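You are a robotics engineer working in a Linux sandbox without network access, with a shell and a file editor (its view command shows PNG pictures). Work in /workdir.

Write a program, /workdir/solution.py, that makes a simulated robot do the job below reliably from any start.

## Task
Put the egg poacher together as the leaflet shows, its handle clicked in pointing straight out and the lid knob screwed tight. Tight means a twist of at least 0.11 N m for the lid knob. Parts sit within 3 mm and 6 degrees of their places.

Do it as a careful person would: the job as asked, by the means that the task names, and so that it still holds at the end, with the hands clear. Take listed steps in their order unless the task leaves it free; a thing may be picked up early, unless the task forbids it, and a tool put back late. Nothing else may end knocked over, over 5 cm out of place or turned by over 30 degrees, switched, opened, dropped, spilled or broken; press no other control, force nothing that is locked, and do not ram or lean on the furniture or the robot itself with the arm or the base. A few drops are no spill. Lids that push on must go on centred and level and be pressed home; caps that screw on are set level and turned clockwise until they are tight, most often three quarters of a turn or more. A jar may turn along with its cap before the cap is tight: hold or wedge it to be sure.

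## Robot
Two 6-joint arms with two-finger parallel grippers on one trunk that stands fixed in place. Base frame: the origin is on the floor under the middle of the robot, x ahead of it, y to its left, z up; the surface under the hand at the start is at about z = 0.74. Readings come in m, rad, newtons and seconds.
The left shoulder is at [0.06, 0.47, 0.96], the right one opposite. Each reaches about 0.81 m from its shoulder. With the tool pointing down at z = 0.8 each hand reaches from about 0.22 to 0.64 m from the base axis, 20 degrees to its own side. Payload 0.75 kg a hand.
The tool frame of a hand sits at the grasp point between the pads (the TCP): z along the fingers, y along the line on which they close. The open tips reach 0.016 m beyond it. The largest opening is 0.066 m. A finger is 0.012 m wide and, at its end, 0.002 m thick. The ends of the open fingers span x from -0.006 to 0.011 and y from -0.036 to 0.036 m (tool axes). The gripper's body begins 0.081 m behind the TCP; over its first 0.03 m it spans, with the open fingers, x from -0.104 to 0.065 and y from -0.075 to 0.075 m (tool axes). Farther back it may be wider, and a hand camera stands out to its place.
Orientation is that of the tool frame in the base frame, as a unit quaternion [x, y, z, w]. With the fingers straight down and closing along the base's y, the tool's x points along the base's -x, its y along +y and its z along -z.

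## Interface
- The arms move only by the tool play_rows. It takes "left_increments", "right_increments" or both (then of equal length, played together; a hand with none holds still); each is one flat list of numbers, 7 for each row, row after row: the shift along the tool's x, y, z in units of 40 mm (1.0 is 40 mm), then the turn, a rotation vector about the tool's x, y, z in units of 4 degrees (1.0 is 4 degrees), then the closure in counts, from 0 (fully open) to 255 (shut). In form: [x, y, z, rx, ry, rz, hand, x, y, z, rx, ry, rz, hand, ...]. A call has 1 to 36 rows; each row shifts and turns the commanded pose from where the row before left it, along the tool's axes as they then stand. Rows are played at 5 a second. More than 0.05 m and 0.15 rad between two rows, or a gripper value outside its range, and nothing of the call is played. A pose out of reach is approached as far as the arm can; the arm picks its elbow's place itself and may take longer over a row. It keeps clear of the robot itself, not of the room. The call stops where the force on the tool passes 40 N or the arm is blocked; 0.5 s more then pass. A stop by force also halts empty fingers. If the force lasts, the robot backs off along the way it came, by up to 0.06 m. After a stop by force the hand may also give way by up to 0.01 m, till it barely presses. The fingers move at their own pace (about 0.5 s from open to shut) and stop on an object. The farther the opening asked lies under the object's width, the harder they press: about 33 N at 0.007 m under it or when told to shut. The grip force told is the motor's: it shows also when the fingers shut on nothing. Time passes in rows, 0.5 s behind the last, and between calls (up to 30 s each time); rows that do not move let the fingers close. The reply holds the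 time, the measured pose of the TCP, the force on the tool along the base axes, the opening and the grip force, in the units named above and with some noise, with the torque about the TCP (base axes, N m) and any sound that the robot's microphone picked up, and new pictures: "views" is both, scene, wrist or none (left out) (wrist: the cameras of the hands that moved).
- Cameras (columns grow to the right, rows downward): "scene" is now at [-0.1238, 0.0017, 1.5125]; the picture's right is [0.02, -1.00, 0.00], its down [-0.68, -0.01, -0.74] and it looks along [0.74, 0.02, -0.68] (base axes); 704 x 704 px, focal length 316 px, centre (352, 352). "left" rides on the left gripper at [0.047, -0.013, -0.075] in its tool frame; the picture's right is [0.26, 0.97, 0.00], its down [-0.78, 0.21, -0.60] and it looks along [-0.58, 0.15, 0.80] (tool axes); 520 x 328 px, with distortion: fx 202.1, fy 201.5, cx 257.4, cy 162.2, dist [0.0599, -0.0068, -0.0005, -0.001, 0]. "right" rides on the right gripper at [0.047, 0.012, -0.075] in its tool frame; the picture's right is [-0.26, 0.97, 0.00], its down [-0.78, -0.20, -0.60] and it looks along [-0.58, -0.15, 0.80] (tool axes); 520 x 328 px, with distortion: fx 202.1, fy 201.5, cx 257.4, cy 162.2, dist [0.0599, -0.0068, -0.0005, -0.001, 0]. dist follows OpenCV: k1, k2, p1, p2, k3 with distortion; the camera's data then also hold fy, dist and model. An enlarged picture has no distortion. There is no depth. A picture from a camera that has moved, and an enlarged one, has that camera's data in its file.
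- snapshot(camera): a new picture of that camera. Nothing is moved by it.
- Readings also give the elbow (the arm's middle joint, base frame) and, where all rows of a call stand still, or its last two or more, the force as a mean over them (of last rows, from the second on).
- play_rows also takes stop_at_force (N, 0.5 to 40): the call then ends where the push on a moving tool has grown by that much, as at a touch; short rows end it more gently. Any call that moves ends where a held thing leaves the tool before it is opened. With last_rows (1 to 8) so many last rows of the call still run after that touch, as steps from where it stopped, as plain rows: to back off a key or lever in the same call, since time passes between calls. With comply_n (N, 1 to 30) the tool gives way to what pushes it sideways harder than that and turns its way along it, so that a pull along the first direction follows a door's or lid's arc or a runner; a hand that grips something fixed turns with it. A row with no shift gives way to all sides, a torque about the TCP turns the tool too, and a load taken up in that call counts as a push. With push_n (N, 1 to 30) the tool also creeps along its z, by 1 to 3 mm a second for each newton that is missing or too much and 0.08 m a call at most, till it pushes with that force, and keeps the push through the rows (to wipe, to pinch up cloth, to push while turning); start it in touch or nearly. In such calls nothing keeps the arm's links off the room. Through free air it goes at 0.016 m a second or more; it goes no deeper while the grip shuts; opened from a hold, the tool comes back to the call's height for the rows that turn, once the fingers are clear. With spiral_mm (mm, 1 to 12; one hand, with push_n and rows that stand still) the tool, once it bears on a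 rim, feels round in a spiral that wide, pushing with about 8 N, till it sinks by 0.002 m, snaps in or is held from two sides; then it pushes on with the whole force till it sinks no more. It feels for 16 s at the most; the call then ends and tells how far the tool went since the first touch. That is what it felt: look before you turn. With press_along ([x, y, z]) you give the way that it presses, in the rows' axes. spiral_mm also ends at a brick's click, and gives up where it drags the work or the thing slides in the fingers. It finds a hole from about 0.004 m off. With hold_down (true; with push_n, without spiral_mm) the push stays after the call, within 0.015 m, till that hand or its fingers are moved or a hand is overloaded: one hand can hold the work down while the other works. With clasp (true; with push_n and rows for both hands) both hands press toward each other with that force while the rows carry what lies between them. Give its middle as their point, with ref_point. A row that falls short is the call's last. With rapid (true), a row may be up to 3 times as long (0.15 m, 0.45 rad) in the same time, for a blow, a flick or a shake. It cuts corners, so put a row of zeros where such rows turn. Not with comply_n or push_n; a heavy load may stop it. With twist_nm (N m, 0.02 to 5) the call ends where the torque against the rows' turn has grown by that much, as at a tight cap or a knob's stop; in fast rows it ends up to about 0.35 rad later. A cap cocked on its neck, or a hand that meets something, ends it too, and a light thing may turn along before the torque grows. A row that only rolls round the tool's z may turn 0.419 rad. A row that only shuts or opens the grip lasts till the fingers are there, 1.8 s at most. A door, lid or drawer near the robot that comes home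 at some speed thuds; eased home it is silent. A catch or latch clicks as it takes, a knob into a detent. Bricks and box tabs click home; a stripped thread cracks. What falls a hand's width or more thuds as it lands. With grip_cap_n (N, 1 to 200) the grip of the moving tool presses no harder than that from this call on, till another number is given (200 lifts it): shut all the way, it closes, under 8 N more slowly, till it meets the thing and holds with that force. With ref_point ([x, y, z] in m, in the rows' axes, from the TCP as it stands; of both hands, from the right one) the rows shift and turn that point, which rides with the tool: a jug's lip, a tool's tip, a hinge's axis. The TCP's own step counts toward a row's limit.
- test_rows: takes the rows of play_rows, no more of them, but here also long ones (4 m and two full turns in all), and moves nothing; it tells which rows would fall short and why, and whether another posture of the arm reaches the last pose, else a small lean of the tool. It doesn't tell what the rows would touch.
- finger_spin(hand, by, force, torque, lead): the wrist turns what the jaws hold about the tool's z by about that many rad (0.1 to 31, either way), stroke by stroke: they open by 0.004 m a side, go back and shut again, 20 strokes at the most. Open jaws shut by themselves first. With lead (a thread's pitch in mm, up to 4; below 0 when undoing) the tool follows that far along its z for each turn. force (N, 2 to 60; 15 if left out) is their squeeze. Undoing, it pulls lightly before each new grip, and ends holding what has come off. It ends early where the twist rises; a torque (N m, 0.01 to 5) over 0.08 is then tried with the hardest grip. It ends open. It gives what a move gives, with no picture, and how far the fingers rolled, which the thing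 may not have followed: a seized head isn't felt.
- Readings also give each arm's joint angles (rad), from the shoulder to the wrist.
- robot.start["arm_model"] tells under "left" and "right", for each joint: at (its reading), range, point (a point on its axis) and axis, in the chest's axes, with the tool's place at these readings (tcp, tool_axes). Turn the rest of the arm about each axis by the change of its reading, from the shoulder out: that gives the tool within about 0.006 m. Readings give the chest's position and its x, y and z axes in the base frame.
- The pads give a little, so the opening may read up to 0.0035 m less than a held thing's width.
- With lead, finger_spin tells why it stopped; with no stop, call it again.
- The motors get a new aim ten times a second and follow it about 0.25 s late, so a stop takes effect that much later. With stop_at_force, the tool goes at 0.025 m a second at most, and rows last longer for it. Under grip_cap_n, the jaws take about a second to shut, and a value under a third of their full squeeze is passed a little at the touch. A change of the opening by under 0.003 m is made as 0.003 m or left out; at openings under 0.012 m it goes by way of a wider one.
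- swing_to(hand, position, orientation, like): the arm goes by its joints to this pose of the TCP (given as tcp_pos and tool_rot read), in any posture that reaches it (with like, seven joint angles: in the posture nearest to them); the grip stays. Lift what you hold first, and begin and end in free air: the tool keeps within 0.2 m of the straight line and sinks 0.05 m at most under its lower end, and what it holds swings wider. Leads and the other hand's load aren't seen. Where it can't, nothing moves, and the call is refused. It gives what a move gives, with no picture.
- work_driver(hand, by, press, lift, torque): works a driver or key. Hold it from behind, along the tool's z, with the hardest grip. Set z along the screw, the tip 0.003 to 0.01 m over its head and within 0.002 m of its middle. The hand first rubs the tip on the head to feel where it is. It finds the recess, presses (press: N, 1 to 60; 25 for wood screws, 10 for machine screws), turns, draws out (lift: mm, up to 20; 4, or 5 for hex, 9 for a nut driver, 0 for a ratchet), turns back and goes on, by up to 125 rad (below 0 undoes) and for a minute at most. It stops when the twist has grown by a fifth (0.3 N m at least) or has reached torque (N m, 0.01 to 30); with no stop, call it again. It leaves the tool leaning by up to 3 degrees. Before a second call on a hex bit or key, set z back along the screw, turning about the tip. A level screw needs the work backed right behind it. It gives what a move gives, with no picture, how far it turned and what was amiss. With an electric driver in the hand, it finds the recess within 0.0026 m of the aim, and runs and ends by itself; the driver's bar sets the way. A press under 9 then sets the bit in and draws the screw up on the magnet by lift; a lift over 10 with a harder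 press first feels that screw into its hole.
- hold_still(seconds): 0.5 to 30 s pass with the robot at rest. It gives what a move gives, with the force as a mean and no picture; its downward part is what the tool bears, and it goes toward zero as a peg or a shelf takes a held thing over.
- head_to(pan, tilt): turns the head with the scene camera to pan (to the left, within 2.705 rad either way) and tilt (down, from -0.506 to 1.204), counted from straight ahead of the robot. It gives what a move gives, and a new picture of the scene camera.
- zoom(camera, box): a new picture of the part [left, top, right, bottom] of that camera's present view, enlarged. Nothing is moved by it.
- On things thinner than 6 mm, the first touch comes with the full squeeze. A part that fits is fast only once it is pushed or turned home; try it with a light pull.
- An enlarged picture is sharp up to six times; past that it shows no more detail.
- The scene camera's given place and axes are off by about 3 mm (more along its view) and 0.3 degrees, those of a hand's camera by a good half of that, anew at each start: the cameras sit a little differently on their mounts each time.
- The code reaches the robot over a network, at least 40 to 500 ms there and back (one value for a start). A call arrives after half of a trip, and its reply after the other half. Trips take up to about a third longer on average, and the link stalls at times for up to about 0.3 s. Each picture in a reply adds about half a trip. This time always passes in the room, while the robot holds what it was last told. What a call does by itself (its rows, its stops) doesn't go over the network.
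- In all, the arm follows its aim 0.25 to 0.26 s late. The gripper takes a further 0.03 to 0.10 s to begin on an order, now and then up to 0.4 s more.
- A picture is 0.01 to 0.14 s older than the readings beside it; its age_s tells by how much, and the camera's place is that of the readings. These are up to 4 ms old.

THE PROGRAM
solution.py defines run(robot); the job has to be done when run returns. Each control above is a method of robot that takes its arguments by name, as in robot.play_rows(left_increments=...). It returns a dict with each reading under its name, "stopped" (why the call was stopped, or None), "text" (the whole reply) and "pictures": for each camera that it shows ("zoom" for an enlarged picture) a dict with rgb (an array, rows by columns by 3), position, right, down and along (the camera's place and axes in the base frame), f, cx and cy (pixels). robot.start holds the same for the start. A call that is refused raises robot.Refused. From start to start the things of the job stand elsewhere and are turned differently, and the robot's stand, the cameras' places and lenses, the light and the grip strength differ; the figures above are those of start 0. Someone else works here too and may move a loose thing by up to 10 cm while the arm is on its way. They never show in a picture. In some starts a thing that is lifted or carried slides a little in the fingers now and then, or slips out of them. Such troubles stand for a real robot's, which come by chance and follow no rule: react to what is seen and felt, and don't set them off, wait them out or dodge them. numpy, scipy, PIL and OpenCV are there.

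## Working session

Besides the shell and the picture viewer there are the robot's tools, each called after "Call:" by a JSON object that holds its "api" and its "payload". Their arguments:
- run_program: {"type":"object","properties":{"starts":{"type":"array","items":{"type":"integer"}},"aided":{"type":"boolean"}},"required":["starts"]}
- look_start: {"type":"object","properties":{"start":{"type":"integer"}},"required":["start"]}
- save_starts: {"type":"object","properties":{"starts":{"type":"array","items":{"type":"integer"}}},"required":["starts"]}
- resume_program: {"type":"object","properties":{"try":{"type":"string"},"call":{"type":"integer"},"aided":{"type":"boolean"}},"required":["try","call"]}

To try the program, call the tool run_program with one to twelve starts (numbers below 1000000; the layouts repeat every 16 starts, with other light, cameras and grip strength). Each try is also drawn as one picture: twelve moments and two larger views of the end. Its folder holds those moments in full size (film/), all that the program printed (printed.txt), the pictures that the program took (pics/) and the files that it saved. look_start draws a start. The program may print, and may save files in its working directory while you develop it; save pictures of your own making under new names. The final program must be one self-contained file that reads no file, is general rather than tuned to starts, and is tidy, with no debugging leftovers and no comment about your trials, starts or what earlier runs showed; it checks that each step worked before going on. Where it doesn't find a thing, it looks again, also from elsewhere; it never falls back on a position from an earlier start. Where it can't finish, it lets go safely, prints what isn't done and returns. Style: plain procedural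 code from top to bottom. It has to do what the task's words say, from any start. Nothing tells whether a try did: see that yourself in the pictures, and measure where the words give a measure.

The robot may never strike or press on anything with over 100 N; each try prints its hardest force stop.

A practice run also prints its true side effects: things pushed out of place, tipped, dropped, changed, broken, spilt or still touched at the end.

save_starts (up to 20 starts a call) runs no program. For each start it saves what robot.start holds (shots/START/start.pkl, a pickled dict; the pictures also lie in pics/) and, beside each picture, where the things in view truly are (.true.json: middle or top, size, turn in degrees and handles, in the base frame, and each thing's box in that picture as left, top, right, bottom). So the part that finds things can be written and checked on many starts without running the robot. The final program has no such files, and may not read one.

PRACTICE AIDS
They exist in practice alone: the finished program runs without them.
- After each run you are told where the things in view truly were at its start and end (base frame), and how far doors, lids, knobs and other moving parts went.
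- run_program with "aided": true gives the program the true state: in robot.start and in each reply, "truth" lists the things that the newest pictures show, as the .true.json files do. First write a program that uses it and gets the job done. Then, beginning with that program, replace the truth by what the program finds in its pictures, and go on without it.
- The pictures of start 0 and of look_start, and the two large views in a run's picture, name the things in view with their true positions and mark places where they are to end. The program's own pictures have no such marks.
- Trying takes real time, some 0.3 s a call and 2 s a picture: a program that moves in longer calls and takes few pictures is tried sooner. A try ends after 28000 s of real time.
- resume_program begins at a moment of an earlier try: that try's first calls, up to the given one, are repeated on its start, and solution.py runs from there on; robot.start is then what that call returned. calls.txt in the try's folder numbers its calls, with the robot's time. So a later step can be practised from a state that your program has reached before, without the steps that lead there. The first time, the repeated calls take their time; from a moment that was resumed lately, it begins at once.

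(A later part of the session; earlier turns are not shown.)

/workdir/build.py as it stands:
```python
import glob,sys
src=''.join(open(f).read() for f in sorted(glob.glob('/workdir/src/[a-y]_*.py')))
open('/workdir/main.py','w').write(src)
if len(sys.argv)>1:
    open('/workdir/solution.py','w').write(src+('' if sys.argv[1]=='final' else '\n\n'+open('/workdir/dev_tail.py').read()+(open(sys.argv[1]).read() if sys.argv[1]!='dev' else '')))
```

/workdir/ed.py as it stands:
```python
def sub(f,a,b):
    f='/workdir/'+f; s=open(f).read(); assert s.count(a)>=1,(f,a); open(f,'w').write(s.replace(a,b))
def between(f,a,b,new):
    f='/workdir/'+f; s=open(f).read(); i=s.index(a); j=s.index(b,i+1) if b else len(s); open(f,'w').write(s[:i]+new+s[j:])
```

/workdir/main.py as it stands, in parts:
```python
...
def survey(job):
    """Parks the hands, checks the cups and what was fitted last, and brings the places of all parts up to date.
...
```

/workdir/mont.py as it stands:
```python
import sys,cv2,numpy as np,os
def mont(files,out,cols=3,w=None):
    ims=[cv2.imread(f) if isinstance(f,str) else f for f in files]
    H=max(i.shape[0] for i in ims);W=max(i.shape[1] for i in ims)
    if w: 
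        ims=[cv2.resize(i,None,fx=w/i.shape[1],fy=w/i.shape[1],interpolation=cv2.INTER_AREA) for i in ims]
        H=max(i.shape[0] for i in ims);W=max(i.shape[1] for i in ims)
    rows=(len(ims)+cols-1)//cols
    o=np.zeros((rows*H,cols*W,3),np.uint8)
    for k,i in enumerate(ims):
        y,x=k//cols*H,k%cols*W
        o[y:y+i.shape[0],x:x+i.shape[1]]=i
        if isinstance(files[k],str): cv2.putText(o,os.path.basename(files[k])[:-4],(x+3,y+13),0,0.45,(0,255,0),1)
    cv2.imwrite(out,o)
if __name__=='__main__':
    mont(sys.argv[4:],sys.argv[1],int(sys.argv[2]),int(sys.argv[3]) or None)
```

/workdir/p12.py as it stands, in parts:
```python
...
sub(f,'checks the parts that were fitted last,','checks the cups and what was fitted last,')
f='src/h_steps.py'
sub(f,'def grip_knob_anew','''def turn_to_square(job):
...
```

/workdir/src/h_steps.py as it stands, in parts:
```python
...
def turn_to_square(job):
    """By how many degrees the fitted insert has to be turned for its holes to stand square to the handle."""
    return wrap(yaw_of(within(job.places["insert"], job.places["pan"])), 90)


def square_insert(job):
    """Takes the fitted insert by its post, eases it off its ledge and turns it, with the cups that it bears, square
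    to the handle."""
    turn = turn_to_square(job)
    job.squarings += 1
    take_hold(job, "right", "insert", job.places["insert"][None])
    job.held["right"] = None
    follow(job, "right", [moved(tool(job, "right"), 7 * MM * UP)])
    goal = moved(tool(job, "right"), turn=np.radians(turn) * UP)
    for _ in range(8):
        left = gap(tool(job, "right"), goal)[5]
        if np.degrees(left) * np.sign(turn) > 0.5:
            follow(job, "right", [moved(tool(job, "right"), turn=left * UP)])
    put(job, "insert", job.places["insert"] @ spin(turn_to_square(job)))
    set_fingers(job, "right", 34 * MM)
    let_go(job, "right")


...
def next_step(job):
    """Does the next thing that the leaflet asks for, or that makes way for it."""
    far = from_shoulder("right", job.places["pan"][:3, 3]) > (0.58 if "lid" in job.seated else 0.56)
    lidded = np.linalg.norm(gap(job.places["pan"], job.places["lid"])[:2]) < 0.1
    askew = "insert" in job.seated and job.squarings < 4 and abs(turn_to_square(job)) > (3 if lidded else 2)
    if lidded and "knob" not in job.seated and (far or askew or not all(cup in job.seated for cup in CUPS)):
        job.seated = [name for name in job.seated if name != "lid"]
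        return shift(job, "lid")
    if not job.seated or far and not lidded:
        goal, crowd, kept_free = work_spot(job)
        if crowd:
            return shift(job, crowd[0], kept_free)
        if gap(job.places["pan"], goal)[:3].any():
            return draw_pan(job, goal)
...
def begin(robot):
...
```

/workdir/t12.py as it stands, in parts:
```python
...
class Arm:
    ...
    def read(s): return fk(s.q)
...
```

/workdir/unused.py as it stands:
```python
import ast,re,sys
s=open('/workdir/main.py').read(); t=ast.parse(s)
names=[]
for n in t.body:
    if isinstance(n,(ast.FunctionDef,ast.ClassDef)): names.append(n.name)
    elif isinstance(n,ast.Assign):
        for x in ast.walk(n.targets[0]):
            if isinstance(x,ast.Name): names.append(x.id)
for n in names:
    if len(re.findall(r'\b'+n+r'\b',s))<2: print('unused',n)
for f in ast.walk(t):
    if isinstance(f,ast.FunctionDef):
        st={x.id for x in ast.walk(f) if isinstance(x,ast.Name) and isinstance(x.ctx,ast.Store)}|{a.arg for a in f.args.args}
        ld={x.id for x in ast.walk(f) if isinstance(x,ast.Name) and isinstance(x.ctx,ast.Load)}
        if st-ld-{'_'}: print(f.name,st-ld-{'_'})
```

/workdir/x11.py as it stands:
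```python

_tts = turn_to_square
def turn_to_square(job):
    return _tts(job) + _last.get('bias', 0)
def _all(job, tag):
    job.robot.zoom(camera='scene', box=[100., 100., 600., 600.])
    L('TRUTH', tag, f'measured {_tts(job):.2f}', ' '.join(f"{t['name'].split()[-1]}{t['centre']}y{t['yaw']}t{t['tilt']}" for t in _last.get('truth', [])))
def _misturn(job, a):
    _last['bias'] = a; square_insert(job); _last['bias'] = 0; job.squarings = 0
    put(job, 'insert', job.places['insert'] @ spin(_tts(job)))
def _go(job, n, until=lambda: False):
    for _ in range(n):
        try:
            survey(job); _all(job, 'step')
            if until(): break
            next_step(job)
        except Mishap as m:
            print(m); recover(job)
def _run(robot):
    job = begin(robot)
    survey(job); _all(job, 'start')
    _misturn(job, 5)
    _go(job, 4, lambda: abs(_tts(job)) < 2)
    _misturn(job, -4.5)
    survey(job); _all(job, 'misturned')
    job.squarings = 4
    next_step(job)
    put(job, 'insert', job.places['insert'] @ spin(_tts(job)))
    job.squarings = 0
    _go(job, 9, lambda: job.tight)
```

```bash
cd /workdir && python3 - <<'E'
from ed import *
f='src/h_steps.py'
sub(f,'''    job.squarings += 1
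''','')
sub(f,'''job.squarings < 4 and abs(turn_to_square(job)) > (3 if lidded else 2)
''','''job.squarings < 5 and abs(turn_to_square(job)) > (3 if lidded else 2)
    job.squarings += askew
''')
s=open('/workdir/x11.py').read()
s=s[:s.index('def _run')]+'''def _run(robot):
    job = begin(robot)
    survey(job); _all(job, 'start')
    _misturn(job, 5)
    _go(job, 4, lambda: len(job.seated) > 2)
    _misturn(job, -5)
    _go(job, 3, lambda: abs(_tts(job)) < 2)
'''
open('/workdir/x14.py','w').write(s)
E
python3 build.py x14.py
```

```text
(no output)
```

Call:
{"api": "resume_program", "payload": {"try": "027_start43", "call": 285, "aided": true}}

```text
start 43: the program ran to its end; ended at 623 s after 153 calls; force stops 0; side effects: none; picture: runs/048_start43/film.png
truly, at the start (base frame, m): poacher insert middle [0.629, 0.301, 0.766], turned 12.0 degrees; poaching cup middle [0.337, 0.099, 0.762], turned -47.0 degrees; poaching cup middle [0.372, 0.243, 0.767], turned -66.0 degrees; poaching cup middle [0.43, -0.087, 0.774], turned -148.0 degrees; poaching cup middle [0.336, -0.1, 0.762], turned -13.0 degrees; glass poacher lid middle [0.642, -0.448, 0.784], turned 135.0 degrees; lid knob middle [0.342, -0.254, 0.754], turned -112.0 degrees; pan handle middle [0.425, -0.338, 0.775], turned -90.0 degrees; poacher pan middle [0.59, -0.038, 0.781], turned -90.0 degrees; beech pastry board middle [0.55, -0.07, 0.756], turned -90.0 degrees
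truly, at the end (base frame, m): poacher insert middle [0.487, -0.152, 0.808], turned 2.0 degrees; poaching cup middle [0.525, -0.187, 0.795], turned -41.0 degrees; poaching cup middle [0.371, 0.243, 0.767], turned -65.0 degrees; poaching cup middle [0.346, -0.348, 0.762], turned 167.0 degrees; poaching cup middle [0.336, -0.1, 0.762], turned -13.0 degrees; glass poacher lid middle [0.642, -0.448, 0.784], turned 135.0 degrees; lid knob middle [0.342, -0.254, 0.754], turned -112.0 degrees; pan handle middle [0.488, -0.336, 0.791], turned -89.0 degrees; pepper pot middle [0.305, -0.755, 0.773], turned -90.0 degrees; salt pot middle [0.305, -0.835, 0.773], turned -90.0 degrees
```

```bash
cd /workdir; grep -n "TRUTH\|^> \|PRINT\|see_insert" runs/048_start43/log.txt | sed 's/ cup\[.*handle/ handle/; s/ pot.*//' | cut -c1-200
```

```text
2:> survey
11:TRUTH start measured -0.98 insert[0.489, -0.151, 0.808]y1.0t0 handle[0.489, -0.335, 0.791]y-89.0t0
12:> square_insert
18:      d/002_see_insert score 0.77 [ 486.8 -148.9  797.5] yaw -0.6 ax [0. 0.] moved [-0.8  6.7  3.5] [ 0.   0.  -1.6] lean [ 1.4 -3.9]
23:      d/003_see_insert score 0.78 [ 486.3 -148.6  797.7] yaw -0.5 ax [0. 0.] moved [-0.5  0.3  0.1] [0.  0.  0.1] lean [ 1.4 -3.9]
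44:> survey
53:TRUTH step measured -4.45 insert[0.488, -0.151, 0.808]y5.0t0 handle[0.489, -0.335, 0.791]y-89.0t0
54:> square_insert
60:      d/005_see_insert score 0.77 [ 485.6 -149.5  797.3] yaw 3.6 ax [0. 0.] moved [-1.   6.5  3.3] [ 0.   0.  -1.5] lean [ 1.4 -4. ]
65:      d/006_see_insert score 0.80 [ 485.5 -149.   797.7] yaw 3.6 ax [0. 0.] moved [-0.1  0.5  0.4] [ 0.  0. -0.] lean [ 1.4 -4. ]
85:> survey
94:TRUTH step measured -0.40 insert[0.487, -0.152, 0.808]y1.0t0 handle[0.489, -0.336, 0.791]y-89.0t0
95:> put_on cup 1
101:      d/008_see_insert score 0.78 [ 487.7 -149.7  796.7] yaw -0.6 ax [0. 0.] moved [2.2 7.1 2.7] [ 0.   0.  -1.7] lean [ 1.6 -3.7]
106:      d/009_see_insert score 0.77 [ 488.  -150.1  796.3] yaw -0.4 ax [0. 0.] moved [ 0.3 -0.3 -0.4] [0.  0.  0.2] lean [ 1.6 -4.1]
162:> let_go right
166:> survey
177:TRUTH step measured 0.61 insert[0.487, -0.152, 0.808]y0.0t0 handle[0.489, -0.336, 0.791]y-89.0t0
178:> square_insert
184:      d/016_see_insert score 0.76 [ 484.4 -150.4  797.2] yaw -1.4 ax [0. 0.] moved [-0.8  6.8  3.2] [ 0.   0.  -1.6] lean [ 1.4 -4. ]
189:      d/017_see_insert score 0.78 [ 484.5 -150.3  797.6] yaw -1.4 ax [0. 0.] moved [0.1 0.1 0.4] [0. 0. 0.] lean [ 1.4 -4. ]
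209:> survey
220:TRUTH step measured 3.69 insert[0.486, -0.152, 0.808]y-3.0t0 handle[0.489, -0.336, 0.791]y-89.0t0
221:> square_insert
227:      d/019_see_insert score 0.79 [ 484.  -150.2  797.2] yaw -4.4 ax [0. 0.] moved [-0.8  7.1  3.1] [ 0.   0.  -1.6] lean [ 1.3 -4. ]
232:      d/020_see_insert score 0.77 [ 483.6 -149.9  797.7] yaw -4.4 ax [0. 0.] moved [-0.4  0.3  0.5] [ 0.   0.  -0.1] lean [ 1.3 -3.9]
251:> survey
262:TRUTH step measured -0.60 insert[0.487, -0.152, 0.808]y2.0t0 handle[0.488, -0.336, 0.791]y-89.0t0
```

```bash
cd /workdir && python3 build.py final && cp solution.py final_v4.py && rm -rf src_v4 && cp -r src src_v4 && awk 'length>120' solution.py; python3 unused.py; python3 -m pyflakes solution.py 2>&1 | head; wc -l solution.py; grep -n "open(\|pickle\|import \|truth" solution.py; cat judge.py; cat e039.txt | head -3
```

```text
python3.13: No module named pyflakes
1594 solution.py
7:from contextlib import suppress
8:from types import SimpleNamespace
10:import cv2
11:import numpy as np
12:from scipy.spatial.transform import Rotation
import numpy as np,sys
def wrap(d,p=360): return (d+p/2)%p-p/2
def judge(line):
    v=line.split(); s=v[0]; a=np.array(v[1:],float).reshape(-1,3); ins,cups,lid,h=a[0],a[1:5],a[5],a[6]
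    c=(ins[:2]+lid[:2])/2; d=np.degrees(np.arctan2(*(h[:2]-c)[::-1]))
    skew=wrap(h[2]-d)*184/117; pan=h[2]-skew
    out=[]
    for x,y,t in cups:
        b=np.degrees(np.arctan2(y-c[1],x-c[0])); hole=pan+45+90*round(wrap(b-pan-45)/90)
        out.append((wrap(t-hole),np.hypot(x-c[0]-52*np.cos(np.radians(hole)),y-c[1]-52*np.sin(np.radians(hole)))))
    out=np.array(out)
    print(s,f"handle skew {skew:5.1f} insert {wrap(ins[2]-pan,90):5.1f} cup turns",np.round(out[:,0],1),"cup off mm",np.round(out[:,1],1),f"lid-insert {np.linalg.norm(lid[:2]-ins[:2]):.1f} knob-lid",)
for l in open(sys.argv[1]): judge(l)
80 481 -192 175 447 -152 130 520 -158 41 441 -226 -139 514 -232 -48 482 -193 -119 469 -377 -93
81 483 -142 -180 519 -106 46 446 -180 -135 446 -106 135 519 -179 -45 484 -141 57 484 -325 -89
82 469 -124 3 508 -159 -42 504 -85 48 430 -90 139 435 -163 -132 470 -124 -88 482 -308 -86
```

Call:
{"api": "run_program", "payload": {"starts": [92,93,94,95,96,97,98,99,100,101,102,103]}}

```text
start 92: the program ran to its end; ended at 1244 s after 852 calls; force stops 0; side effects: none; picture: runs/049_start92/film.png
truly, at the start (base frame, m): poacher insert middle [0.636, 0.251, 0.766], turned 127.0 degrees; poaching cup middle [0.346, 0.03, 0.762], turned -173.0 degrees; poaching cup middle [0.328, 0.199, 0.762], turned -153.0 degrees; poaching cup middle [0.332, -0.077, 0.762], turned 16.0 degrees; poaching cup middle [0.436, 0.152, 0.774], turned 23.0 degrees; glass poacher lid middle [0.679, -0.492, 0.782], turned 41.0 degrees; lid knob middle [0.452, -0.183, 0.766], turned -90.0 degrees; pan handle middle [0.425, -0.388, 0.775], turned -90.0 degrees; beech pastry board middle [0.55, -0.12, 0.756], turned -90.0 degrees; poacher pan middle [0.59, -0.088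, 0.781], turned -90.0 degrees
truly, at the end (base frame, m): poacher insert middle [0.459, -0.154, 0.808], turned 96.0 degrees; poaching cup middle [0.418, -0.121, 0.795], turned 142.0 degrees; poaching cup middle [0.425, -0.195, 0.795], turned -130.0 degrees; poaching cup middle [0.499, -0.188, 0.795], turned -38.0 degrees; poaching cup middle [0.491, -0.114, 0.795], turned 54.0 degrees; glass poacher lid middle [0.46, -0.154, 0.836], turned 62.0 degrees; lid knob middle [0.46, -0.154, 0.872], turned -112.0 degrees; pan handle middle [0.479, -0.337, 0.791], turned -84.0 degrees; pepper pot middle [0.305, -0.805, 0.773], turned -90.0 degrees; salt pot middle [0.305, -0.885, 0.773], turned -90.0 degrees
Mishap: the pan has been moved
The egg poacher is put together.

start 93: the program ran to its end; ended at 1027 s after 658 calls; force stops 0; side effects: none; picture: runs/049_start93/film.png
truly, at the start (base frame, m): poacher insert middle [0.583, 0.272, 0.766], turned 1.0 degrees; poaching cup middle [0.401, 0.29, 0.774], turned 92.0 degrees; poaching cup middle [0.462, 0.084, 0.774], turned -164.0 degrees; poaching cup middle [0.329, 0.0, 0.762], turned 105.0 degrees; poaching cup middle [0.345, -0.314, 0.762], turned -92.0 degrees; glass poacher lid middle [0.605, -0.464, 0.785], turned 101.0 degrees; lid knob middle [0.405, -0.057, 0.766], turned 178.0 degrees; pan handle middle [0.425, -0.388, 0.775], turned -90.0 degrees; beech pastry board middle [0.55, -0.12, 0.756], turned -90.0 degrees; poacher pan middle [0.59, -0.088, 0.781], turned -90.0 degrees
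truly, at the end (base frame, m): poacher insert middle [0.453, -0.157, 0.808], turned -1.0 degrees; poaching cup middle [0.49, -0.121, 0.795], turned 44.0 degrees; poaching cup middle [0.416, -0.193, 0.795], turned -136.0 degrees; poaching cup middle [0.417, -0.12, 0.795], turned 134.0 degrees; poaching cup middle [0.488, -0.195, 0.795], turned -45.0 degrees; glass poacher lid middle [0.452, -0.157, 0.836], turned 108.0 degrees; lid knob middle [0.452, -0.157, 0.872], turned 144.0 degrees; pan handle middle [0.453, -0.342, 0.791], turned -89.0 degrees; pepper pot middle [0.305, -0.805, 0.773], turned -90.0 degrees; salt pot middle [0.305, -0.885, 0.773], turned -90.0 degrees
The egg poacher is put together.

start 94: the program ran to its end; ended at 1178 s after 665 calls; force stops 0; side effects: none; picture: runs/049_start94/film.png
truly, at the start (base frame, m): poacher insert middle [0.597, 0.249, 0.766], turned 7.0 degrees; poaching cup middle [0.416, 0.246, 0.774], turned -57.0 degrees; poaching cup middle [0.356, 0.122, 0.762], turned -54.0 degrees; poaching cup middle [0.346, -0.141, 0.762], turned 91.0 degrees; poaching cup middle [0.428, -0.312, 0.774], turned 92.0 degrees; glass poacher lid middle [0.62, -0.571, 0.785], turned 69.0 degrees; lid knob middle [0.343, -0.213, 0.754], turned 162.0 degrees; pan handle middle [0.425, -0.438, 0.775], turned -90.0 degrees; beech pastry board middle [0.55, -0.17, 0.756], turned -90.0 degrees; poacher pan middle [0.59, -0.138, 0.781], turned -90.0 degrees
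truly, at the end (base frame, m): poacher insert middle [0.48, -0.235, 0.808], turned 1.0 degrees; poaching cup middle [0.444, -0.274, 0.795], turned -133.0 degrees; poaching cup middle [0.518, -0.272, 0.795], turned -44.0 degrees; poaching cup middle [0.515, -0.198, 0.795], turned 47.0 degrees; poaching cup middle [0.442, -0.2, 0.795], turned 137.0 degrees; glass poacher lid middle [0.48, -0.234, 0.836], turned 76.0 degrees; lid knob middle [0.48, -0.234, 0.872], turned 94.0 degrees; pan handle middle [0.482, -0.419, 0.791], turned -89.0 degrees; pepper pot middle [0.305, -0.855, 0.773], turned -90.0 degrees
Mishap: the knob catches before it is down
The egg poacher is put together.

start 95: the program ran to its end; ended at 1085 s after 697 calls; force stops 0; side effects: none; picture: runs/049_start95/film.png
truly, at the start (base frame, m): poacher insert middle [0.663, 0.245, 0.766], turned -68.0 degrees; poaching cup middle [0.362, 0.3, 0.762], turned 163.0 degrees; poaching cup middle [0.464, 0.119, 0.774], turned -110.0 degrees; poaching cup middle [0.351, -0.13, 0.762], turned -173.0 degrees; poaching cup middle [0.335, 0.152, 0.762], turned -148.0 degrees; glass poacher lid middle [0.607, -0.394, 0.785], turned 0.0 degrees; lid knob middle [0.328, 0.05, 0.754], turned -84.0 degrees; pan handle middle [0.425, -0.388, 0.775], turned -90.0 degrees; beech pastry board middle [0.55, -0.12, 0.756], turned -90.0 degrees; poacher pan middle [0.59, -0.088, 0.781], turned -90.0 degrees
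truly, at the end (base frame, m): poacher insert middle [0.463, -0.169, 0.808], turned -93.0 degrees; poaching cup middle [0.501, -0.134, 0.795], turned 41.0 degrees; poaching cup middle [0.424, -0.204, 0.795], turned -139.0 degrees; poaching cup middle [0.427, -0.131, 0.795], turned 131.0 degrees; poaching cup middle [0.497, -0.208, 0.795], turned -47.0 degrees; glass poacher lid middle [0.464, -0.169, 0.836], turned 10.0 degrees; lid knob middle [0.464, -0.169, 0.872], turned -86.0 degrees; pan handle middle [0.456, -0.353, 0.791], turned -91.0 degrees; pepper pot middle [0.305, -0.805, 0.773], turned -90.0 degrees; salt pot middle [0.305, -0.885, 0.773], turned -90.0 degrees
Mishap: the right hand was stopped: stopped in row 7 (right hand): the held thing left the tool; the commanded pose is now the measured one
The egg poacher is put together.

start 96: the program ran to its end; ended at 1170 s after 733 calls; force stops 0; side effects: none; picture: runs/049_start96/film.png
truly, at the start (base frame, m): poacher insert middle [0.562, 0.319, 0.766], turned -122.0 degrees; poaching cup middle [0.426, 0.056, 0.774], turned 170.0 degrees; poaching cup middle [0.325, 0.166, 0.762], turned 41.0 degrees; poaching cup middle [0.33, -0.002, 0.762], turned 60.0 degrees; poaching cup middle [0.403, -0.134, 0.774], turned -114.0 degrees; glass poacher lid middle [0.683, -0.492, 0.782], turned -144.0 degrees; lid knob middle [0.373, -0.245, 0.757], turned -115.0 degrees; pan handle middle [0.425, -0.387, 0.775], turned -90.0 degrees; beech pastry board middle [0.55, -0.12, 0.756], turned -90.0 degrees; poacher pan middle [0.59, -0.088, 0.781], turned -90.0 degrees
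truly, at the end (base frame, m): poacher insert middle [0.486, -0.198, 0.808], turned 178.0 degrees; poaching cup middle [0.45, -0.161, 0.795], turned 132.0 degrees; poaching cup middle [0.523, -0.163, 0.795], turned 44.0 degrees; poaching cup middle [0.447, -0.234, 0.795], turned -136.0 degrees; poaching cup middle [0.521, -0.237, 0.795], turned -47.0 degrees; glass poacher lid middle [0.487, -0.197, 0.836], turned -110.0 degrees; lid knob middle [0.487, -0.197, 0.872], turned 158.0 degrees; pan handle middle [0.482, -0.382, 0.791], turned -91.0 degrees; pepper pot middle [0.305, -0.805, 0.773], turned -90.0 degrees; salt pot middle [0.305, -0.885, 0.773], turned -90.0 degrees
The egg poacher is put together.

start 97: the program ran to its end; ended at 1053 s after 668 calls; force stops 0; side effects: none; picture: runs/049_start97/film.png
truly, at the start (base frame, m): poacher insert middle [0.677, 0.305, 0.766], turned -167.0 degrees; poaching cup middle [0.354, 0.308, 0.762], turned -5.0 degrees; poaching cup middle [0.33, 0.213, 0.762], turned 139.0 degrees; poaching cup middle [0.34, 0.013, 0.762], turned 58.0 degrees; poaching cup middle [0.413, -0.203, 0.774], turned -12.0 degrees; glass poacher lid middle [0.602, -0.476, 0.785], turned 57.0 degrees; lid knob middle [0.335, -0.083, 0.754], turned -163.0 degrees; pan handle middle [0.425, -0.338, 0.775], turned -90.0 degrees; beech pastry board middle [0.55, -0.07, 0.756], turned -90.0 degrees; poacher pan middle [0.59, -0.038, 0.781], turned -90.0 degrees
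truly, at the end (base frame, m): poacher insert middle [0.487, -0.127, 0.808], turned -178.0 degrees; poaching cup middle [0.522, -0.089, 0.795], turned 46.0 degrees; poaching cup middle [0.451, -0.165, 0.795], turned -133.0 degrees; poaching cup middle [0.449, -0.091, 0.795], turned 136.0 degrees; poaching cup middle [0.525, -0.163, 0.795], turned -43.0 degrees; glass poacher lid middle [0.485, -0.129, 0.836], turned 61.0 degrees; lid knob middle [0.485, -0.129, 0.872], turned -170.0 degrees; pan handle middle [0.496, -0.313, 0.791], turned -87.0 degrees; pepper pot middle [0.305, -0.755, 0.773], turned -90.0 degrees; salt pot middle [0.305, -0.835, 0.773], turned -90.0 degrees
Mishap: the knob is not where it was
The egg poacher is put together.

start 98: the program ran to its end; ended at 1162 s after 749 calls; force stops 0; side effects: none; picture: runs/049_start98/film.png
truly, at the start (base frame, m): poacher insert middle [0.655, 0.273, 0.766], turned -10.0 degrees; poaching cup middle [0.339, 0.29, 0.762], turned 103.0 degrees; poaching cup middle [0.458, 0.333, 0.766], turned -52.0 degrees; poaching cup middle [0.328, -0.163, 0.762], turned 82.0 degrees; poaching cup middle [0.353, 0.033, 0.762], turned -143.0 degrees; glass poacher lid middle [0.6, -0.44, 0.785], turned -90.0 degrees; lid knob middle [0.505, -0.247, 0.766], turned 117.0 degrees; pan handle middle [0.425, -0.388, 0.775], turned -90.0 degrees; beech pastry board middle [0.55, -0.12, 0.756], turned -90.0 degrees; poacher pan middle [0.59, -0.088, 0.781], turned -90.0 degrees
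truly, at the end (base frame, m): poacher insert middle [0.461, -0.148, 0.808], turned -3.0 degrees; poaching cup middle [0.496, -0.187, 0.795], turned -48.0 degrees; poaching cup middle [0.499, -0.113, 0.795], turned 43.0 degrees; poaching cup middle [0.426, -0.11, 0.795], turned 133.0 degrees; poaching cup middle [0.422, -0.183, 0.795], turned -138.0 degrees; glass poacher lid middle [0.462, -0.147, 0.836], turned -78.0 degrees; lid knob middle [0.462, -0.147, 0.872], turned 71.0 degrees; pan handle middle [0.453, -0.332, 0.791], turned -92.0 degrees; pepper pot middle [0.305, -0.805, 0.773], turned -90.0 degrees; salt pot middle [0.305, -0.885, 0.773], turned -90.0 degrees
Mishap: the cup 4 is not where it was
The egg poacher is put together.

start 99: the program ran to its end; ended at 1109 s after 665 calls; force stops 0; side effects: none; picture: runs/049_start99/film.png
truly, at the start (base frame, m): poacher insert middle [0.656, 0.236, 0.766], turned 177.0 degrees; poaching cup middle [0.478, 0.309, 0.774], turned -173.0 degrees; poaching cup middle [0.449, 0.209, 0.774], turned -21.0 degrees; poaching cup middle [0.327, 0.18, 0.762], turned 150.0 degrees; poaching cup middle [0.341, -0.3, 0.762], turned -136.0 degrees; glass poacher lid middle [0.687, -0.49, 0.782], turned -62.0 degrees; lid knob middle [0.352, -0.067, 0.754], turned -166.0 degrees; pan handle middle [0.425, -0.388, 0.775], turned -90.0 degrees; beech pastry board middle [0.55, -0.12, 0.756], turned -90.0 degrees; poacher pan middle [0.59, -0.088, 0.781], turned -90.0 degrees
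truly, at the end (base frame, m): poacher insert middle [0.47, -0.191, 0.808], turned 179.0 degrees; poaching cup middle [0.508, -0.155, 0.795], turned 44.0 degrees; poaching cup middle [0.505, -0.229, 0.795], turned -46.0 degrees; poaching cup middle [0.434, -0.154, 0.795], turned 133.0 degrees; poaching cup middle [0.432, -0.227, 0.795], turned -137.0 degrees; glass poacher lid middle [0.471, -0.19, 0.836], turned -38.0 degrees; lid knob middle [0.471, -0.19, 0.872], turned 177.0 degrees; pan handle middle [0.467, -0.375, 0.791], turned -90.0 degrees; pepper pot middle [0.305, -0.805, 0.773], turned -90.0 degrees; salt pot middle [0.305, -0.885, 0.773], turned -90.0 degrees
The egg poacher is put together.

start 100: the program ran to its end; ended at 1099 s after 639 calls; force stops 0; side effects: none; picture: runs/049_start100/film.png
truly, at the start (base frame, m): poacher insert middle [0.574, 0.191, 0.766], turned 68.0 degrees; poaching cup middle [0.372, 0.206, 0.767], turned 167.0 degrees; poaching cup middle [0.344, 0.004, 0.762], turned -96.0 degrees; poaching cup middle [0.432, -0.078, 0.774], turned 87.0 degrees; poaching cup middle [0.328, -0.223, 0.762], turned 96.0 degrees; glass poacher lid middle [0.667, -0.557, 0.782], turned 85.0 degrees; lid knob middle [0.337, -0.392, 0.754], turned -31.0 degrees; pan handle middle [0.425, -0.438, 0.775], turned -90.0 degrees; poacher pan middle [0.59, -0.138, 0.781], turned -90.0 degrees; beech pastry board middle [0.55, -0.17, 0.756], turned -90.0 degrees
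truly, at the end (base frame, m): poacher insert middle [0.51, -0.266, 0.808], turned 88.0 degrees; poaching cup middle [0.472, -0.301, 0.795], turned -137.0 degrees; poaching cup middle [0.547, -0.303, 0.795], turned -47.0 degrees; poaching cup middle [0.475, -0.228, 0.795], turned 134.0 degrees; poaching cup middle [0.548, -0.23, 0.795], turned 45.0 degrees; glass poacher lid middle [0.51, -0.268, 0.836], turned 117.0 degrees; lid knob middle [0.51, -0.268, 0.872], turned -36.0 degrees; pan handle middle [0.504, -0.452, 0.791], turned -92.0 degrees; pepper pot middle [0.305, -0.855, 0.773], turned -90.0 degrees
The egg poacher is put together.

start 101: the program ran to its end; ended at 985 s after 634 calls; force stops 0; side effects: none; picture: runs/049_start101/film.png
truly, at the start (base frame, m): poacher insert middle [0.639, 0.143, 0.766], turned 92.0 degrees; poaching cup middle [0.383, -0.138, 0.762], turned -28.0 degrees; poaching cup middle [0.388, 0.191, 0.762], turned -85.0 degrees; poaching cup middle [0.411, 0.034, 0.762], turned 149.0 degrees; poaching cup middle [0.411, -0.26, 0.762], turned -6.0 degrees; glass poacher lid middle [0.688, -0.604, 0.784], turned 112.0 degrees; lid knob middle [0.419, -0.418, 0.754], turned -102.0 degrees; pan handle middle [0.475, -0.487, 0.775], turned -90.0 degrees; poacher pan middle [0.64, -0.188, 0.781], turned -90.0 degrees; beech pastry board middle [0.6, -0.22, 0.756], turned -90.0 degrees
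truly, at the end (base frame, m): poacher insert middle [0.508, -0.259, 0.808], turned 91.0 degrees; poaching cup middle [0.545, -0.295, 0.795], turned -44.0 degrees; poaching cup middle [0.544, -0.221, 0.795], turned 46.0 degrees; poaching cup middle [0.471, -0.223, 0.795], turned 136.0 degrees; poaching cup middle [0.471, -0.296, 0.795], turned -135.0 degrees; glass poacher lid middle [0.506, -0.261, 0.836], turned 131.0 degrees; lid knob middle [0.506, -0.261, 0.872], turned -93.0 degrees; pan handle middle [0.51, -0.445, 0.791], turned -89.0 degrees; pepper pot middle [0.355, -0.905, 0.773], turned -90.0 degrees
The egg poacher is put together.

start 102: the program ran to its end; ended at 1035 s after 699 calls; force stops 0; side effects: none; picture: runs/049_start102/film.png
truly, at the start (base frame, m): poacher insert middle [0.648, 0.272, 0.766], turned 81.0 degrees; poaching cup middle [0.454, 0.36, 0.774], turned -48.0 degrees; poaching cup middle [0.37, 0.204, 0.767], turned 99.0 degrees; poaching cup middle [0.431, -0.176, 0.774], turned -36.0 degrees; poaching cup middle [0.354, -0.058, 0.762], turned -60.0 degrees; glass poacher lid middle [0.644, -0.475, 0.783], turned -117.0 degrees; lid knob middle [0.364, -0.27, 0.754], turned -167.0 degrees; pan handle middle [0.425, -0.338, 0.775], turned -90.0 degrees; beech pastry board middle [0.55, -0.07, 0.756], turned -90.0 degrees; poacher pan middle [0.59, -0.038, 0.781], turned -90.0 degrees
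truly, at the end (base frame, m): poacher insert middle [0.488, -0.156, 0.808], turned 86.0 degrees; poaching cup middle [0.527, -0.123, 0.795], turned 42.0 degrees; poaching cup middle [0.454, -0.117, 0.795], turned 132.0 degrees; poaching cup middle [0.522, -0.196, 0.795], turned -48.0 degrees; poaching cup middle [0.449, -0.191, 0.795], turned -139.0 degrees; glass poacher lid middle [0.489, -0.155, 0.836], turned -95.0 degrees; lid knob middle [0.489, -0.155, 0.872], turned -165.0 degrees; pan handle middle [0.47, -0.339, 0.791], turned -95.0 degrees; pepper pot middle [0.305, -0.755, 0.773], turned -90.0 degrees; salt pot middle [0.305, -0.835, 0.773], turned -90.0 degrees
The egg poacher is put together.

start 103: the program ran to its end; ended at 1579 s after 897 calls; force stops 0; side effects: none; picture: runs/049_start103/film.png
truly, at the start (base frame, m): poacher insert middle [0.586, 0.298, 0.766], turned 97.0 degrees; poaching cup middle [0.396, 0.339, 0.774], turned -175.0 degrees; poaching cup middle [0.432, 0.217, 0.774], turned -180.0 degrees; poaching cup middle [0.343, 0.161, 0.762], turned 88.0 degrees; poaching cup middle [0.418, -0.003, 0.774], turned 94.0 degrees; glass poacher lid middle [0.591, -0.427, 0.785], turned -107.0 degrees; lid knob middle [0.362, -0.153, 0.754], turned 22.0 degrees; pan handle middle [0.425, -0.338, 0.775], turned -90.0 degrees; beech pastry board middle [0.55, -0.07, 0.756], turned -90.0 degrees; poacher pan middle [0.59, -0.038, 0.781], turned -90.0 degrees
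truly, at the end (base frame, m): poacher insert middle [0.491, -0.069, 0.808], turned 96.0 degrees; poaching cup middle [0.523, -0.029, 0.795], turned 48.0 degrees; poaching cup middle [0.459, -0.109, 0.795], turned -154.0 degrees; poaching cup middle [0.531, -0.102, 0.795], turned -32.0 degrees; poaching cup middle [0.451, -0.037, 0.795], turned 110.0 degrees; glass poacher lid middle [0.495, -0.071, 0.84], turned -148.0 degrees; lid knob middle [0.411, 0.114, 0.769], turned -105.0 degrees; pan handle middle [0.509, -0.254, 0.791], turned -84.0 degrees; poacher pan middle [0.491, -0.083, 0.781], turned -84.0 degrees; beech pastry board middle [0.55, -0.07, 0.756], turned -90.0 degrees; leaflet middle [0.82, -0.07, 0.873], turned -90.0 degrees
Mishap: the left hand was stopped: stopped in row 6 (left hand): the held thing left the tool; the commanded pose is now the measured one
Mishap: the right hand has lost its grip on the knob
Mishap: the knob is not where it was
Mishap: the knob is not where it was
Mishap: the knob is not where it was
Mishap: the knob is not where it was
Mishap: the knob is not where it was
Mishap: the knob is not where it was
Mishap: the knob is not where it was
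Mishap: the knob is not where it was
Mishap: the knob is not where it was
Mishap: the knob is not where it was
Mishap: the knob is not where it was
Mishap: the knob is not where it was
Mishap: the knob is not where it was
Mishap: the knob is not where it was
Mishap: the knob is not where it was
Mishap: the knob is not where it was
Mishap: the knob is not where it was
Mishap: the knob is not where it was
Mishap: the knob is not where it was
Not done: the knob may not sit right; the knob is not tight
```

```bash
cd /workdir
cat > e049.txt <<'E'
92 459 -154 96 418 -121 142 425 -195 -130 499 -188 -38 491 -114 54 460 -154 62 479 -337 -84
93 453 -157 -1 490 -121 44 416 -193 -136 417 -120 134 488 -195 -45 452 -157 108 453 -342 -89
94 480 -235 1 444 -274 -133 518 -272 -44 515 -198 47 442 -200 137 480 -234 76 482 -419 -89
95 463 -169 -93 501 -134 41 424 -204 -139 427 -131 131 497 -208 -47 464 -169 10 456 -353 -91
96 486 -198 178 450 -161 132 523 -163 44 447 -234 -136 521 -237 -47 487 -197 -110 482 -382 -91
97 487 -127 -178 522 -89 46 451 -165 -133 449 -91 136 525 -163 -43 485 -129 61 496 -313 -87
98 461 -148 -3 496 -187 -48 499 -113 43 426 -110 133 422 -183 -138 462 -147 -78 453 -332 -92
99 470 -191 179 508 -155 44 505 -229 -46 434 -154 133 432 -227 -137 471 -190 -38 467 -375 -90
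100 510 -266 88 472 -301 -137 547 -303 -47 475 -228 134 548 -230 45 510 -268 117 504 -452 -92
101 508 -259 91 545 -295 -44 544 -221 46 471 -223 136 471 -296 -135 506 -261 131 510 -445 -89
102 488 -156 86 527 -123 42 454 -117 132 522 -196 -48 449 -191 -139 489 -155 -95 470 -339 -95
103 491 -69 96 523 -29 48 459 -109 -154 531 -102 -32 451 -37 110 495 -71 -148 509 -254 -84
E
python3 judge.py e049.txt; cat seq.py; ls runs/049_start103; wc -l runs/049_start103/calls.txt
```

```text
92 handle skew  -0.1 insert  -0.1 cup turns [ 0.9 -1.1  0.9  2.9] cup off mm [1.1 1.9 1.7 1.2] lid-insert 1.0 knob-lid
93 handle skew   1.3 insert  -0.7 cup turns [-0.7 -0.7 -0.7  0.3] cup off mm [0.8 0.7 1.1 1.5] lid-insert 1.0 knob-lid
94 handle skew   0.6 insert   0.6 cup turns [1.6 0.6 1.6 1.6] cup off mm [2.5 1.4 1.6 2.2] lid-insert 1.0 knob-lid
95 handle skew   2.1 insert   0.1 cup turns [-0.9 -0.9 -0.9  1.1] cup off mm [1.2 0.8 1.9 1.3] lid-insert 1.0 knob-lid
96 handle skew   0.6 insert  -0.4 cup turns [-1.4  0.6  0.6 -0.4] cup off mm [1.5 1.8 1.9 2.1] lid-insert 1.4 knob-lid
97 handle skew  -0.1 insert  -1.1 cup turns [-2.1 -1.1 -2.1 -1.1] cup off mm [1.3 1.8 2.9 0.4] lid-insert 2.8 knob-lid
98 handle skew   1.0 insert   0.0 cup turns [0. 1. 1. 0.] cup off mm [0.9 1.2 1.3 1.1] lid-insert 1.4 knob-lid
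99 handle skew   1.7 insert   0.7 cup turns [ 0.7  0.7 -0.3 -0.3] cup off mm [0.4 1.3 1.6 1.1] lid-insert 1.4 knob-lid
100 handle skew  -0.2 insert  -0.2 cup turns [-0.2 -0.2  0.8  1.8] cup off mm [1.6 2.3 1.3 1.4] lid-insert 2.0 knob-lid
101 handle skew   0.1 insert   0.1 cup turns [ 0.1  0.1  0.1 -0.9] cup off mm [1.4 1.8 1.6 1.3] lid-insert 2.8 knob-lid
102 handle skew   1.2 insert   2.2 cup turns [3.2 3.2 3.2 2.2] cup off mm [2.  2.8 0.9 3.1] lid-insert 1.4 knob-lid
103 handle skew   1.6 insert   1.6 cup turns [ -1.4 -23.4   8.6 -29.4] cup off mm [4.1 0.5 2.4 2.7] lid-insert 4.5 knob-lid
import sys,json,glob,os,numpy as np
d=sys.argv[1]; C=[l.split() for l in open(d+'/calls.txt')]
P=sorted(glob.glob(d+'/pics/*.json'),key=lambda f:int(os.path.basename(f).split('_')[0]))[3:]
C2=[c for c in C if c[3] in('zoom','snapshot','head_to')]
out=[];last=0
for f,c in zip(P,C2):
    j=json.load(open(f)); p=j['position']; n=os.path.basename(f)[:-5]
    k=('W' if j['f']<1200 else 's') if p[2]>1.4 else f"h({p[0]:.2f},{p[1]:.2f},{p[2]:.2f})"
    if k=='W': out.append('\n')
    gap=int(c[0])-last-1; last=int(c[0])
    out.append((f"+{gap} " if gap else '')+f"{n.split('_')[0]}{k}"+(f"[#{c[0]} t{float(c[1]):.0f}]" if k=='W' else ''))
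print(' '.join(out))
calls.txt
film
film.png
pics
printed.txt
solution.py
897 runs/049_start103/calls.txt
```

View /workdir/runs/049_start103/film.png

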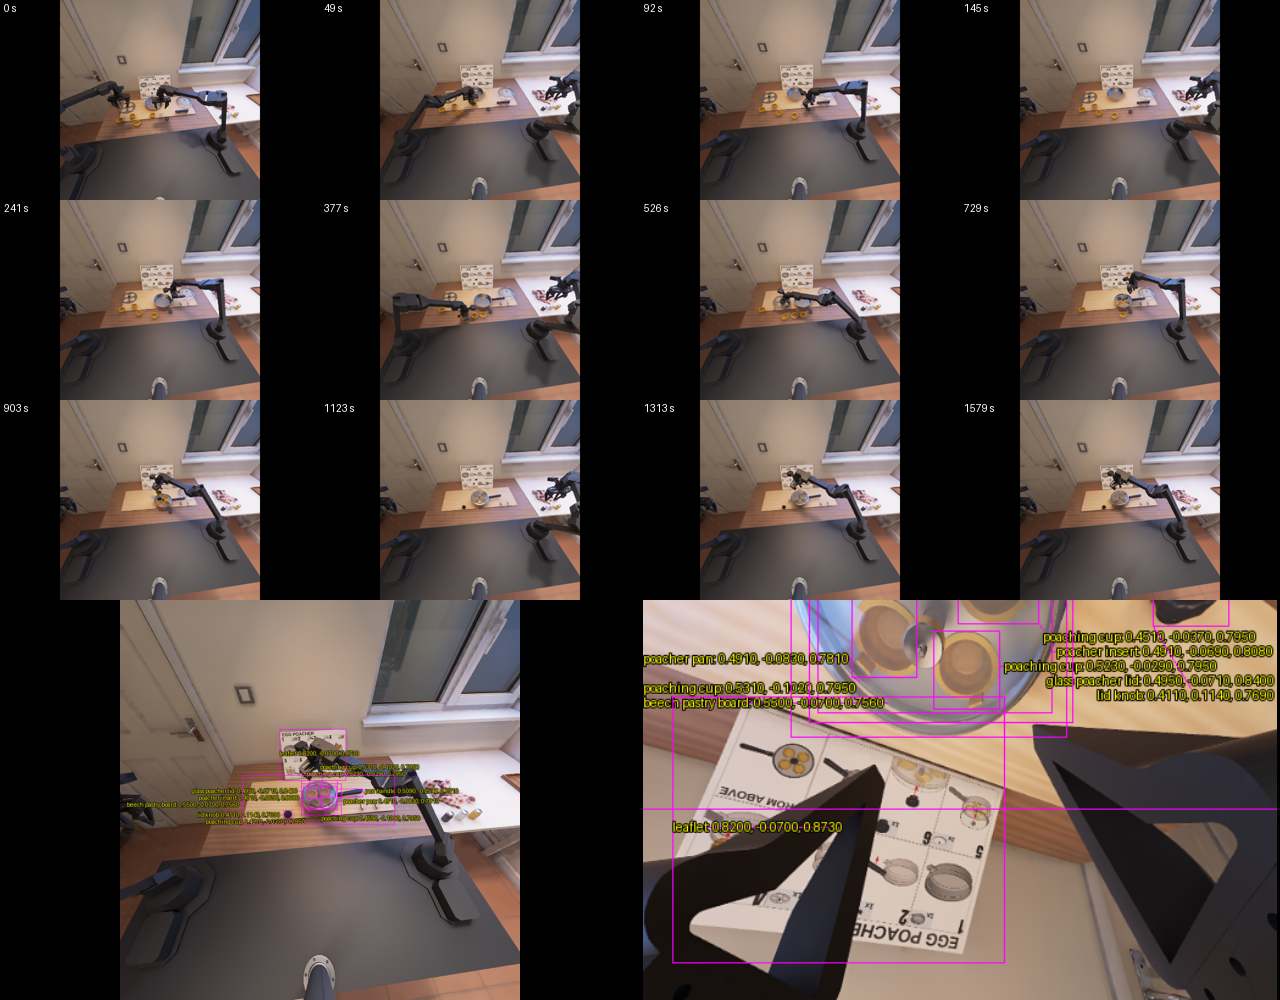

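```bash
cd /workdir && python3 seq.py runs/049_start103 | sed -n '1,22p' | cut -c1-420; head -3 runs/049_start103/calls.txt | cut -c1-200; cat y3.py | head -40; cat y2.py | head -30
```

```text
 001W[#1 t1] 
 +2 005W[#4 t9] 006s 007s 008s 010s 011s 012s 013s 014s 016s +1 019h(0.37,0.02,0.93) +1 021h(0.38,0.01,0.91) +12 037h(0.37,0.01,0.93) +1 040h(0.26,0.02,0.93) 
 +17 062W[#50 t81] 063s 064s +1 067h(0.32,-0.17,0.90) +1 069h(0.32,-0.17,0.90) +1 072h(0.32,-0.17,0.89) +12 088h(0.32,-0.18,0.90) +1 090h(0.29,-0.19,0.90) 
 +17 112W[#91 t145] 113s 114s +1 117h(0.50,-0.14,0.93) +1 119h(0.50,-0.12,0.91) 
 +20 143W[#118 t195] 144s +1 147h(0.46,-0.26,0.98) +1 149h(0.46,-0.26,0.96) +1 151h(0.42,-0.31,0.92) +1 153h(0.42,-0.31,0.91) +13 169h(0.41,-0.32,0.93) +1 171s 172h(0.46,-0.26,0.97) +18 193s 
 +6 201W[#170 t269] 202s +1 204h(0.29,0.19,0.92) +1 206h(0.29,0.18,0.90) +12 220h(0.29,0.18,0.92) +1 223h(0.27,-0.05,0.92) 
 +18 243W[#209 t331] 244s 245s +1 248h(0.40,0.27,0.94) +1 250h(0.40,0.26,0.91) +12 264h(0.39,0.26,0.94) +1 266h(0.25,0.12,0.93) 
 +17 285W[#248 t388] 286s 287s +1 289h(0.54,0.31,0.93) +1 292h(0.55,0.30,0.90) 
 +16 310W[#271 t429] 311s 312s +1 314h(0.54,0.31,0.93) +1 316h(0.55,0.31,0.90) +10 328h(0.54,0.31,0.92) +1 330h(0.41,0.14,0.93) 
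 +18 350W[#309 t489] 351s 352s +1 355h(0.39,-0.22,0.95) +1 357h(0.39,-0.21,0.92) +1 359h(0.37,0.02,0.86) +1 361h(0.39,0.05,0.85) +11 374h(0.39,0.06,0.86) +1 376s 377h(0.41,-0.16,0.93) +21 400h(0.41,-0.17,0.85) 
 +4 405W[#361 t568] 406s +1 408h(0.33,-0.11,0.99) +1 410h(0.32,-0.11,0.97) +1 413h(0.26,0.06,0.92) +1 415h(0.27,0.06,0.90) +11 427h(0.27,0.05,0.93) +1 429s 430h(0.37,-0.07,0.98) 
 +26 458W[#412 t645] 459s +1 462h(0.48,-0.25,0.98) +1 464h(0.48,-0.24,0.96) +1 466h(0.27,0.03,0.92) +1 468h(0.27,0.03,0.89) +12 481h(0.27,0.03,0.91) +1 483s 484h(0.44,-0.20,0.97) 
 +25 511W[#463 t722] 512s +1 515h(0.44,-0.22,0.99) +1 517h(0.44,-0.22,0.96) +1 519h(0.34,-0.09,0.93) +1 521h(0.35,-0.09,0.90) +12 534h(0.34,-0.10,0.92) +1 536s 537h(0.48,-0.18,0.99) 
 +25 564W[#514 t800] 565s +1 567h(0.35,0.39,0.94) +1 570h(0.36,0.38,0.92) +12 583h(0.36,0.38,0.94) +1 585h(0.28,0.05,0.93) 
 +18 605W[#553 t860] 606s 607s +1 609h(0.40,-0.14,0.97) +1 611h(0.41,-0.13,0.95) +1 613h(0.34,-0.01,0.91) +1 615h(0.34,-0.01,0.89) +12 628h(0.33,-0.02,0.91) +1 631s 632h(0.46,-0.08,0.97) 
 +28 661W[#608 t944] 662s +1 665h(0.37,-0.15,1.03) +1 667h(0.37,-0.14,1.01) +1 669h(0.55,-0.42,0.95) +1 671h(0.55,-0.42,0.92) +11 683h(0.55,-0.42,0.95) +1 685s 686h(0.42,-0.12,1.02) +17 705h(0.42,-0.12,0.94) 
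 +4 710W[#655 t1016] 711s +1 713h(0.53,-0.18,1.05) +1 715h(0.52,-0.17,1.03) +1 717h(0.28,-0.19,0.91) +1 719h(0.28,-0.19,0.88) +11 731h(0.28,-0.19,0.90) +1 734s 735h(0.40,-0.07,1.04) +14 750h(0.40,-0.07,0.97) +1 752h(0.40,-0.07,0.97) 
 +11 765W[#708 t1125] 766s 767s +1 769h(0.44,-0.10,1.01) +1 771h(0.42,-0.08,1.00) 
 +4 776W[#719 t1150] 777s +1 779h(0.44,-0.10,1.01) +1 781h(0.42,-0.07,1.00) 
 +4 786W[#729 t1174] 787s +1 790h(0.43,-0.09,1.01) +1 792h(0.43,-0.07,0.99) 
 +4 797W[#739 t1199] 798s +1 800h(0.44,-0.10,1.01) +1 802h(0.42,-0.08,1.00) 
1 1.3 s head_to
2 4.7 s play_rows
3 9.2 s play_rows
def run(robot):
    r=robot.start
    print(r['time'], r['right_tcp_pos'], r['right_tool_rot'], r['right_ft_force'], r['right_opening'], r['stopped'], [l for l in r['text'].split('\n') if l.strip() and not l.startswith(('left_','right_','chest','head','time'))])
    r=robot.zoom(camera='scene', box=[300,200,550,450])
import sys; sys.path.insert(0,'/workdir')
from main import *
def run(robot):
    job = SimpleNamespace(robot=robot, now=robot.start, snapped=False, opening={'right':0.0}, lean={'right':np.zeros(2)})
    def show(tag):
        r=job.now; T=read_pose(job,'right')
        print(tag, r['right_tcp_pos'], np.round(np.degrees(T[:2,2]),1), r['right_ft_force'], r['right_opening'], r['stopped'])
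        r=robot.zoom(camera='scene', box=[300,200,550,450])
        print('   ',' '.join(f"{t['name'].split()[-1]}{t['centre']}y{t['yaw']:.0f}t{t['tilt']}" for t in r['truth'] if t['name'].split()[-1] in ('pan','lid','insert')),[t['yaw'] for t in r['truth'] if 'cup' in t['name']])
    show('start'); T=tool(job,'right')
    follow(job,'right',[moved(T,5*MM*UP)]); show('ease')
    set_fingers(job,'right',job.now['right_opening']+16*MM); show('open')
    out=moved(T,40*MM*way_in('right',T))
    follow(job,'right',[out,moved(out,30*MM*UP)],10*MM); show('out')
```

```bash
cd /workdir && P=runs/049_start103/pics; python3 mont.py m.png 4 380 $P/662_*.png $P/685_*.png $P/705_*.png $P/711_*.png $P/713_*.png $P/715_*.png $P/734_*.png $P/735_*.png $P/750_*.png $P/752_*.png $P/766_*.png $P/771_*.png; sed -n '636,708p' runs/049_start103/calls.txt | awk '{printf "%s:%s:%s ", $1,$2,substr($4,1,4)}'
```

```text
636:988.8:play 637:990.0:play 638:991.0:play 639:992.1:play 640:993.2:play 641:994.3:play 642:995.5:play 643:996.5:play 644:997.7:play 645:998.8:play 646:999.9:play 647:1001.0:play 648:1002.0:play 649:1003.1:play 650:1003.3:zoom 651:1004.6:play 652:1007.1:play 653:1009.6:play 654:1015.9:play 655:1016.1:zoom 656:1016.8:zoom 657:1027.3:play 658:1027.5:snap 659:1030.0:play 660:1030.2:snap 661:1036.0:play 662:1036.3:snap 663:1038.5:play 664:1038.7:zoom 665:1040.9:play 666:1042.2:play 667:1043.5:play 668:1044.6:play 669:1045.9:play 670:1047.0:play 671:1048.1:play 672:1049.2:play 673:1050.9:play 674:1052.6:play 675:1054.3:play 676:1054.5:zoom 677:1060.3:play 678:1060.5:zoom 679:1060.8:zoom 680:1063.5:play 681:1064.8:play 682:1066.1:play 683:1067.4:play 684:1068.5:play 685:1069.6:play 686:1070.7:play 687:1071.8:play 688:1072.9:play 689:1074.0:play 690:1075.1:play 691:1076.2:play 692:1077.3:play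 693:1078.4:play 694:1078.6:zoom 695:1082.0:play 696:1082.2:zoom 697:1098.4:play 698:1102.0:play 699:1103.1:play 700:1105.0:play 701:1108.1:play 702:1110.0:play 703:1111.1:play 704:1113.1:play 705:1115.6:play 706:1123.5:play 707:1124.4:play 708:1124.6:zoom 
```

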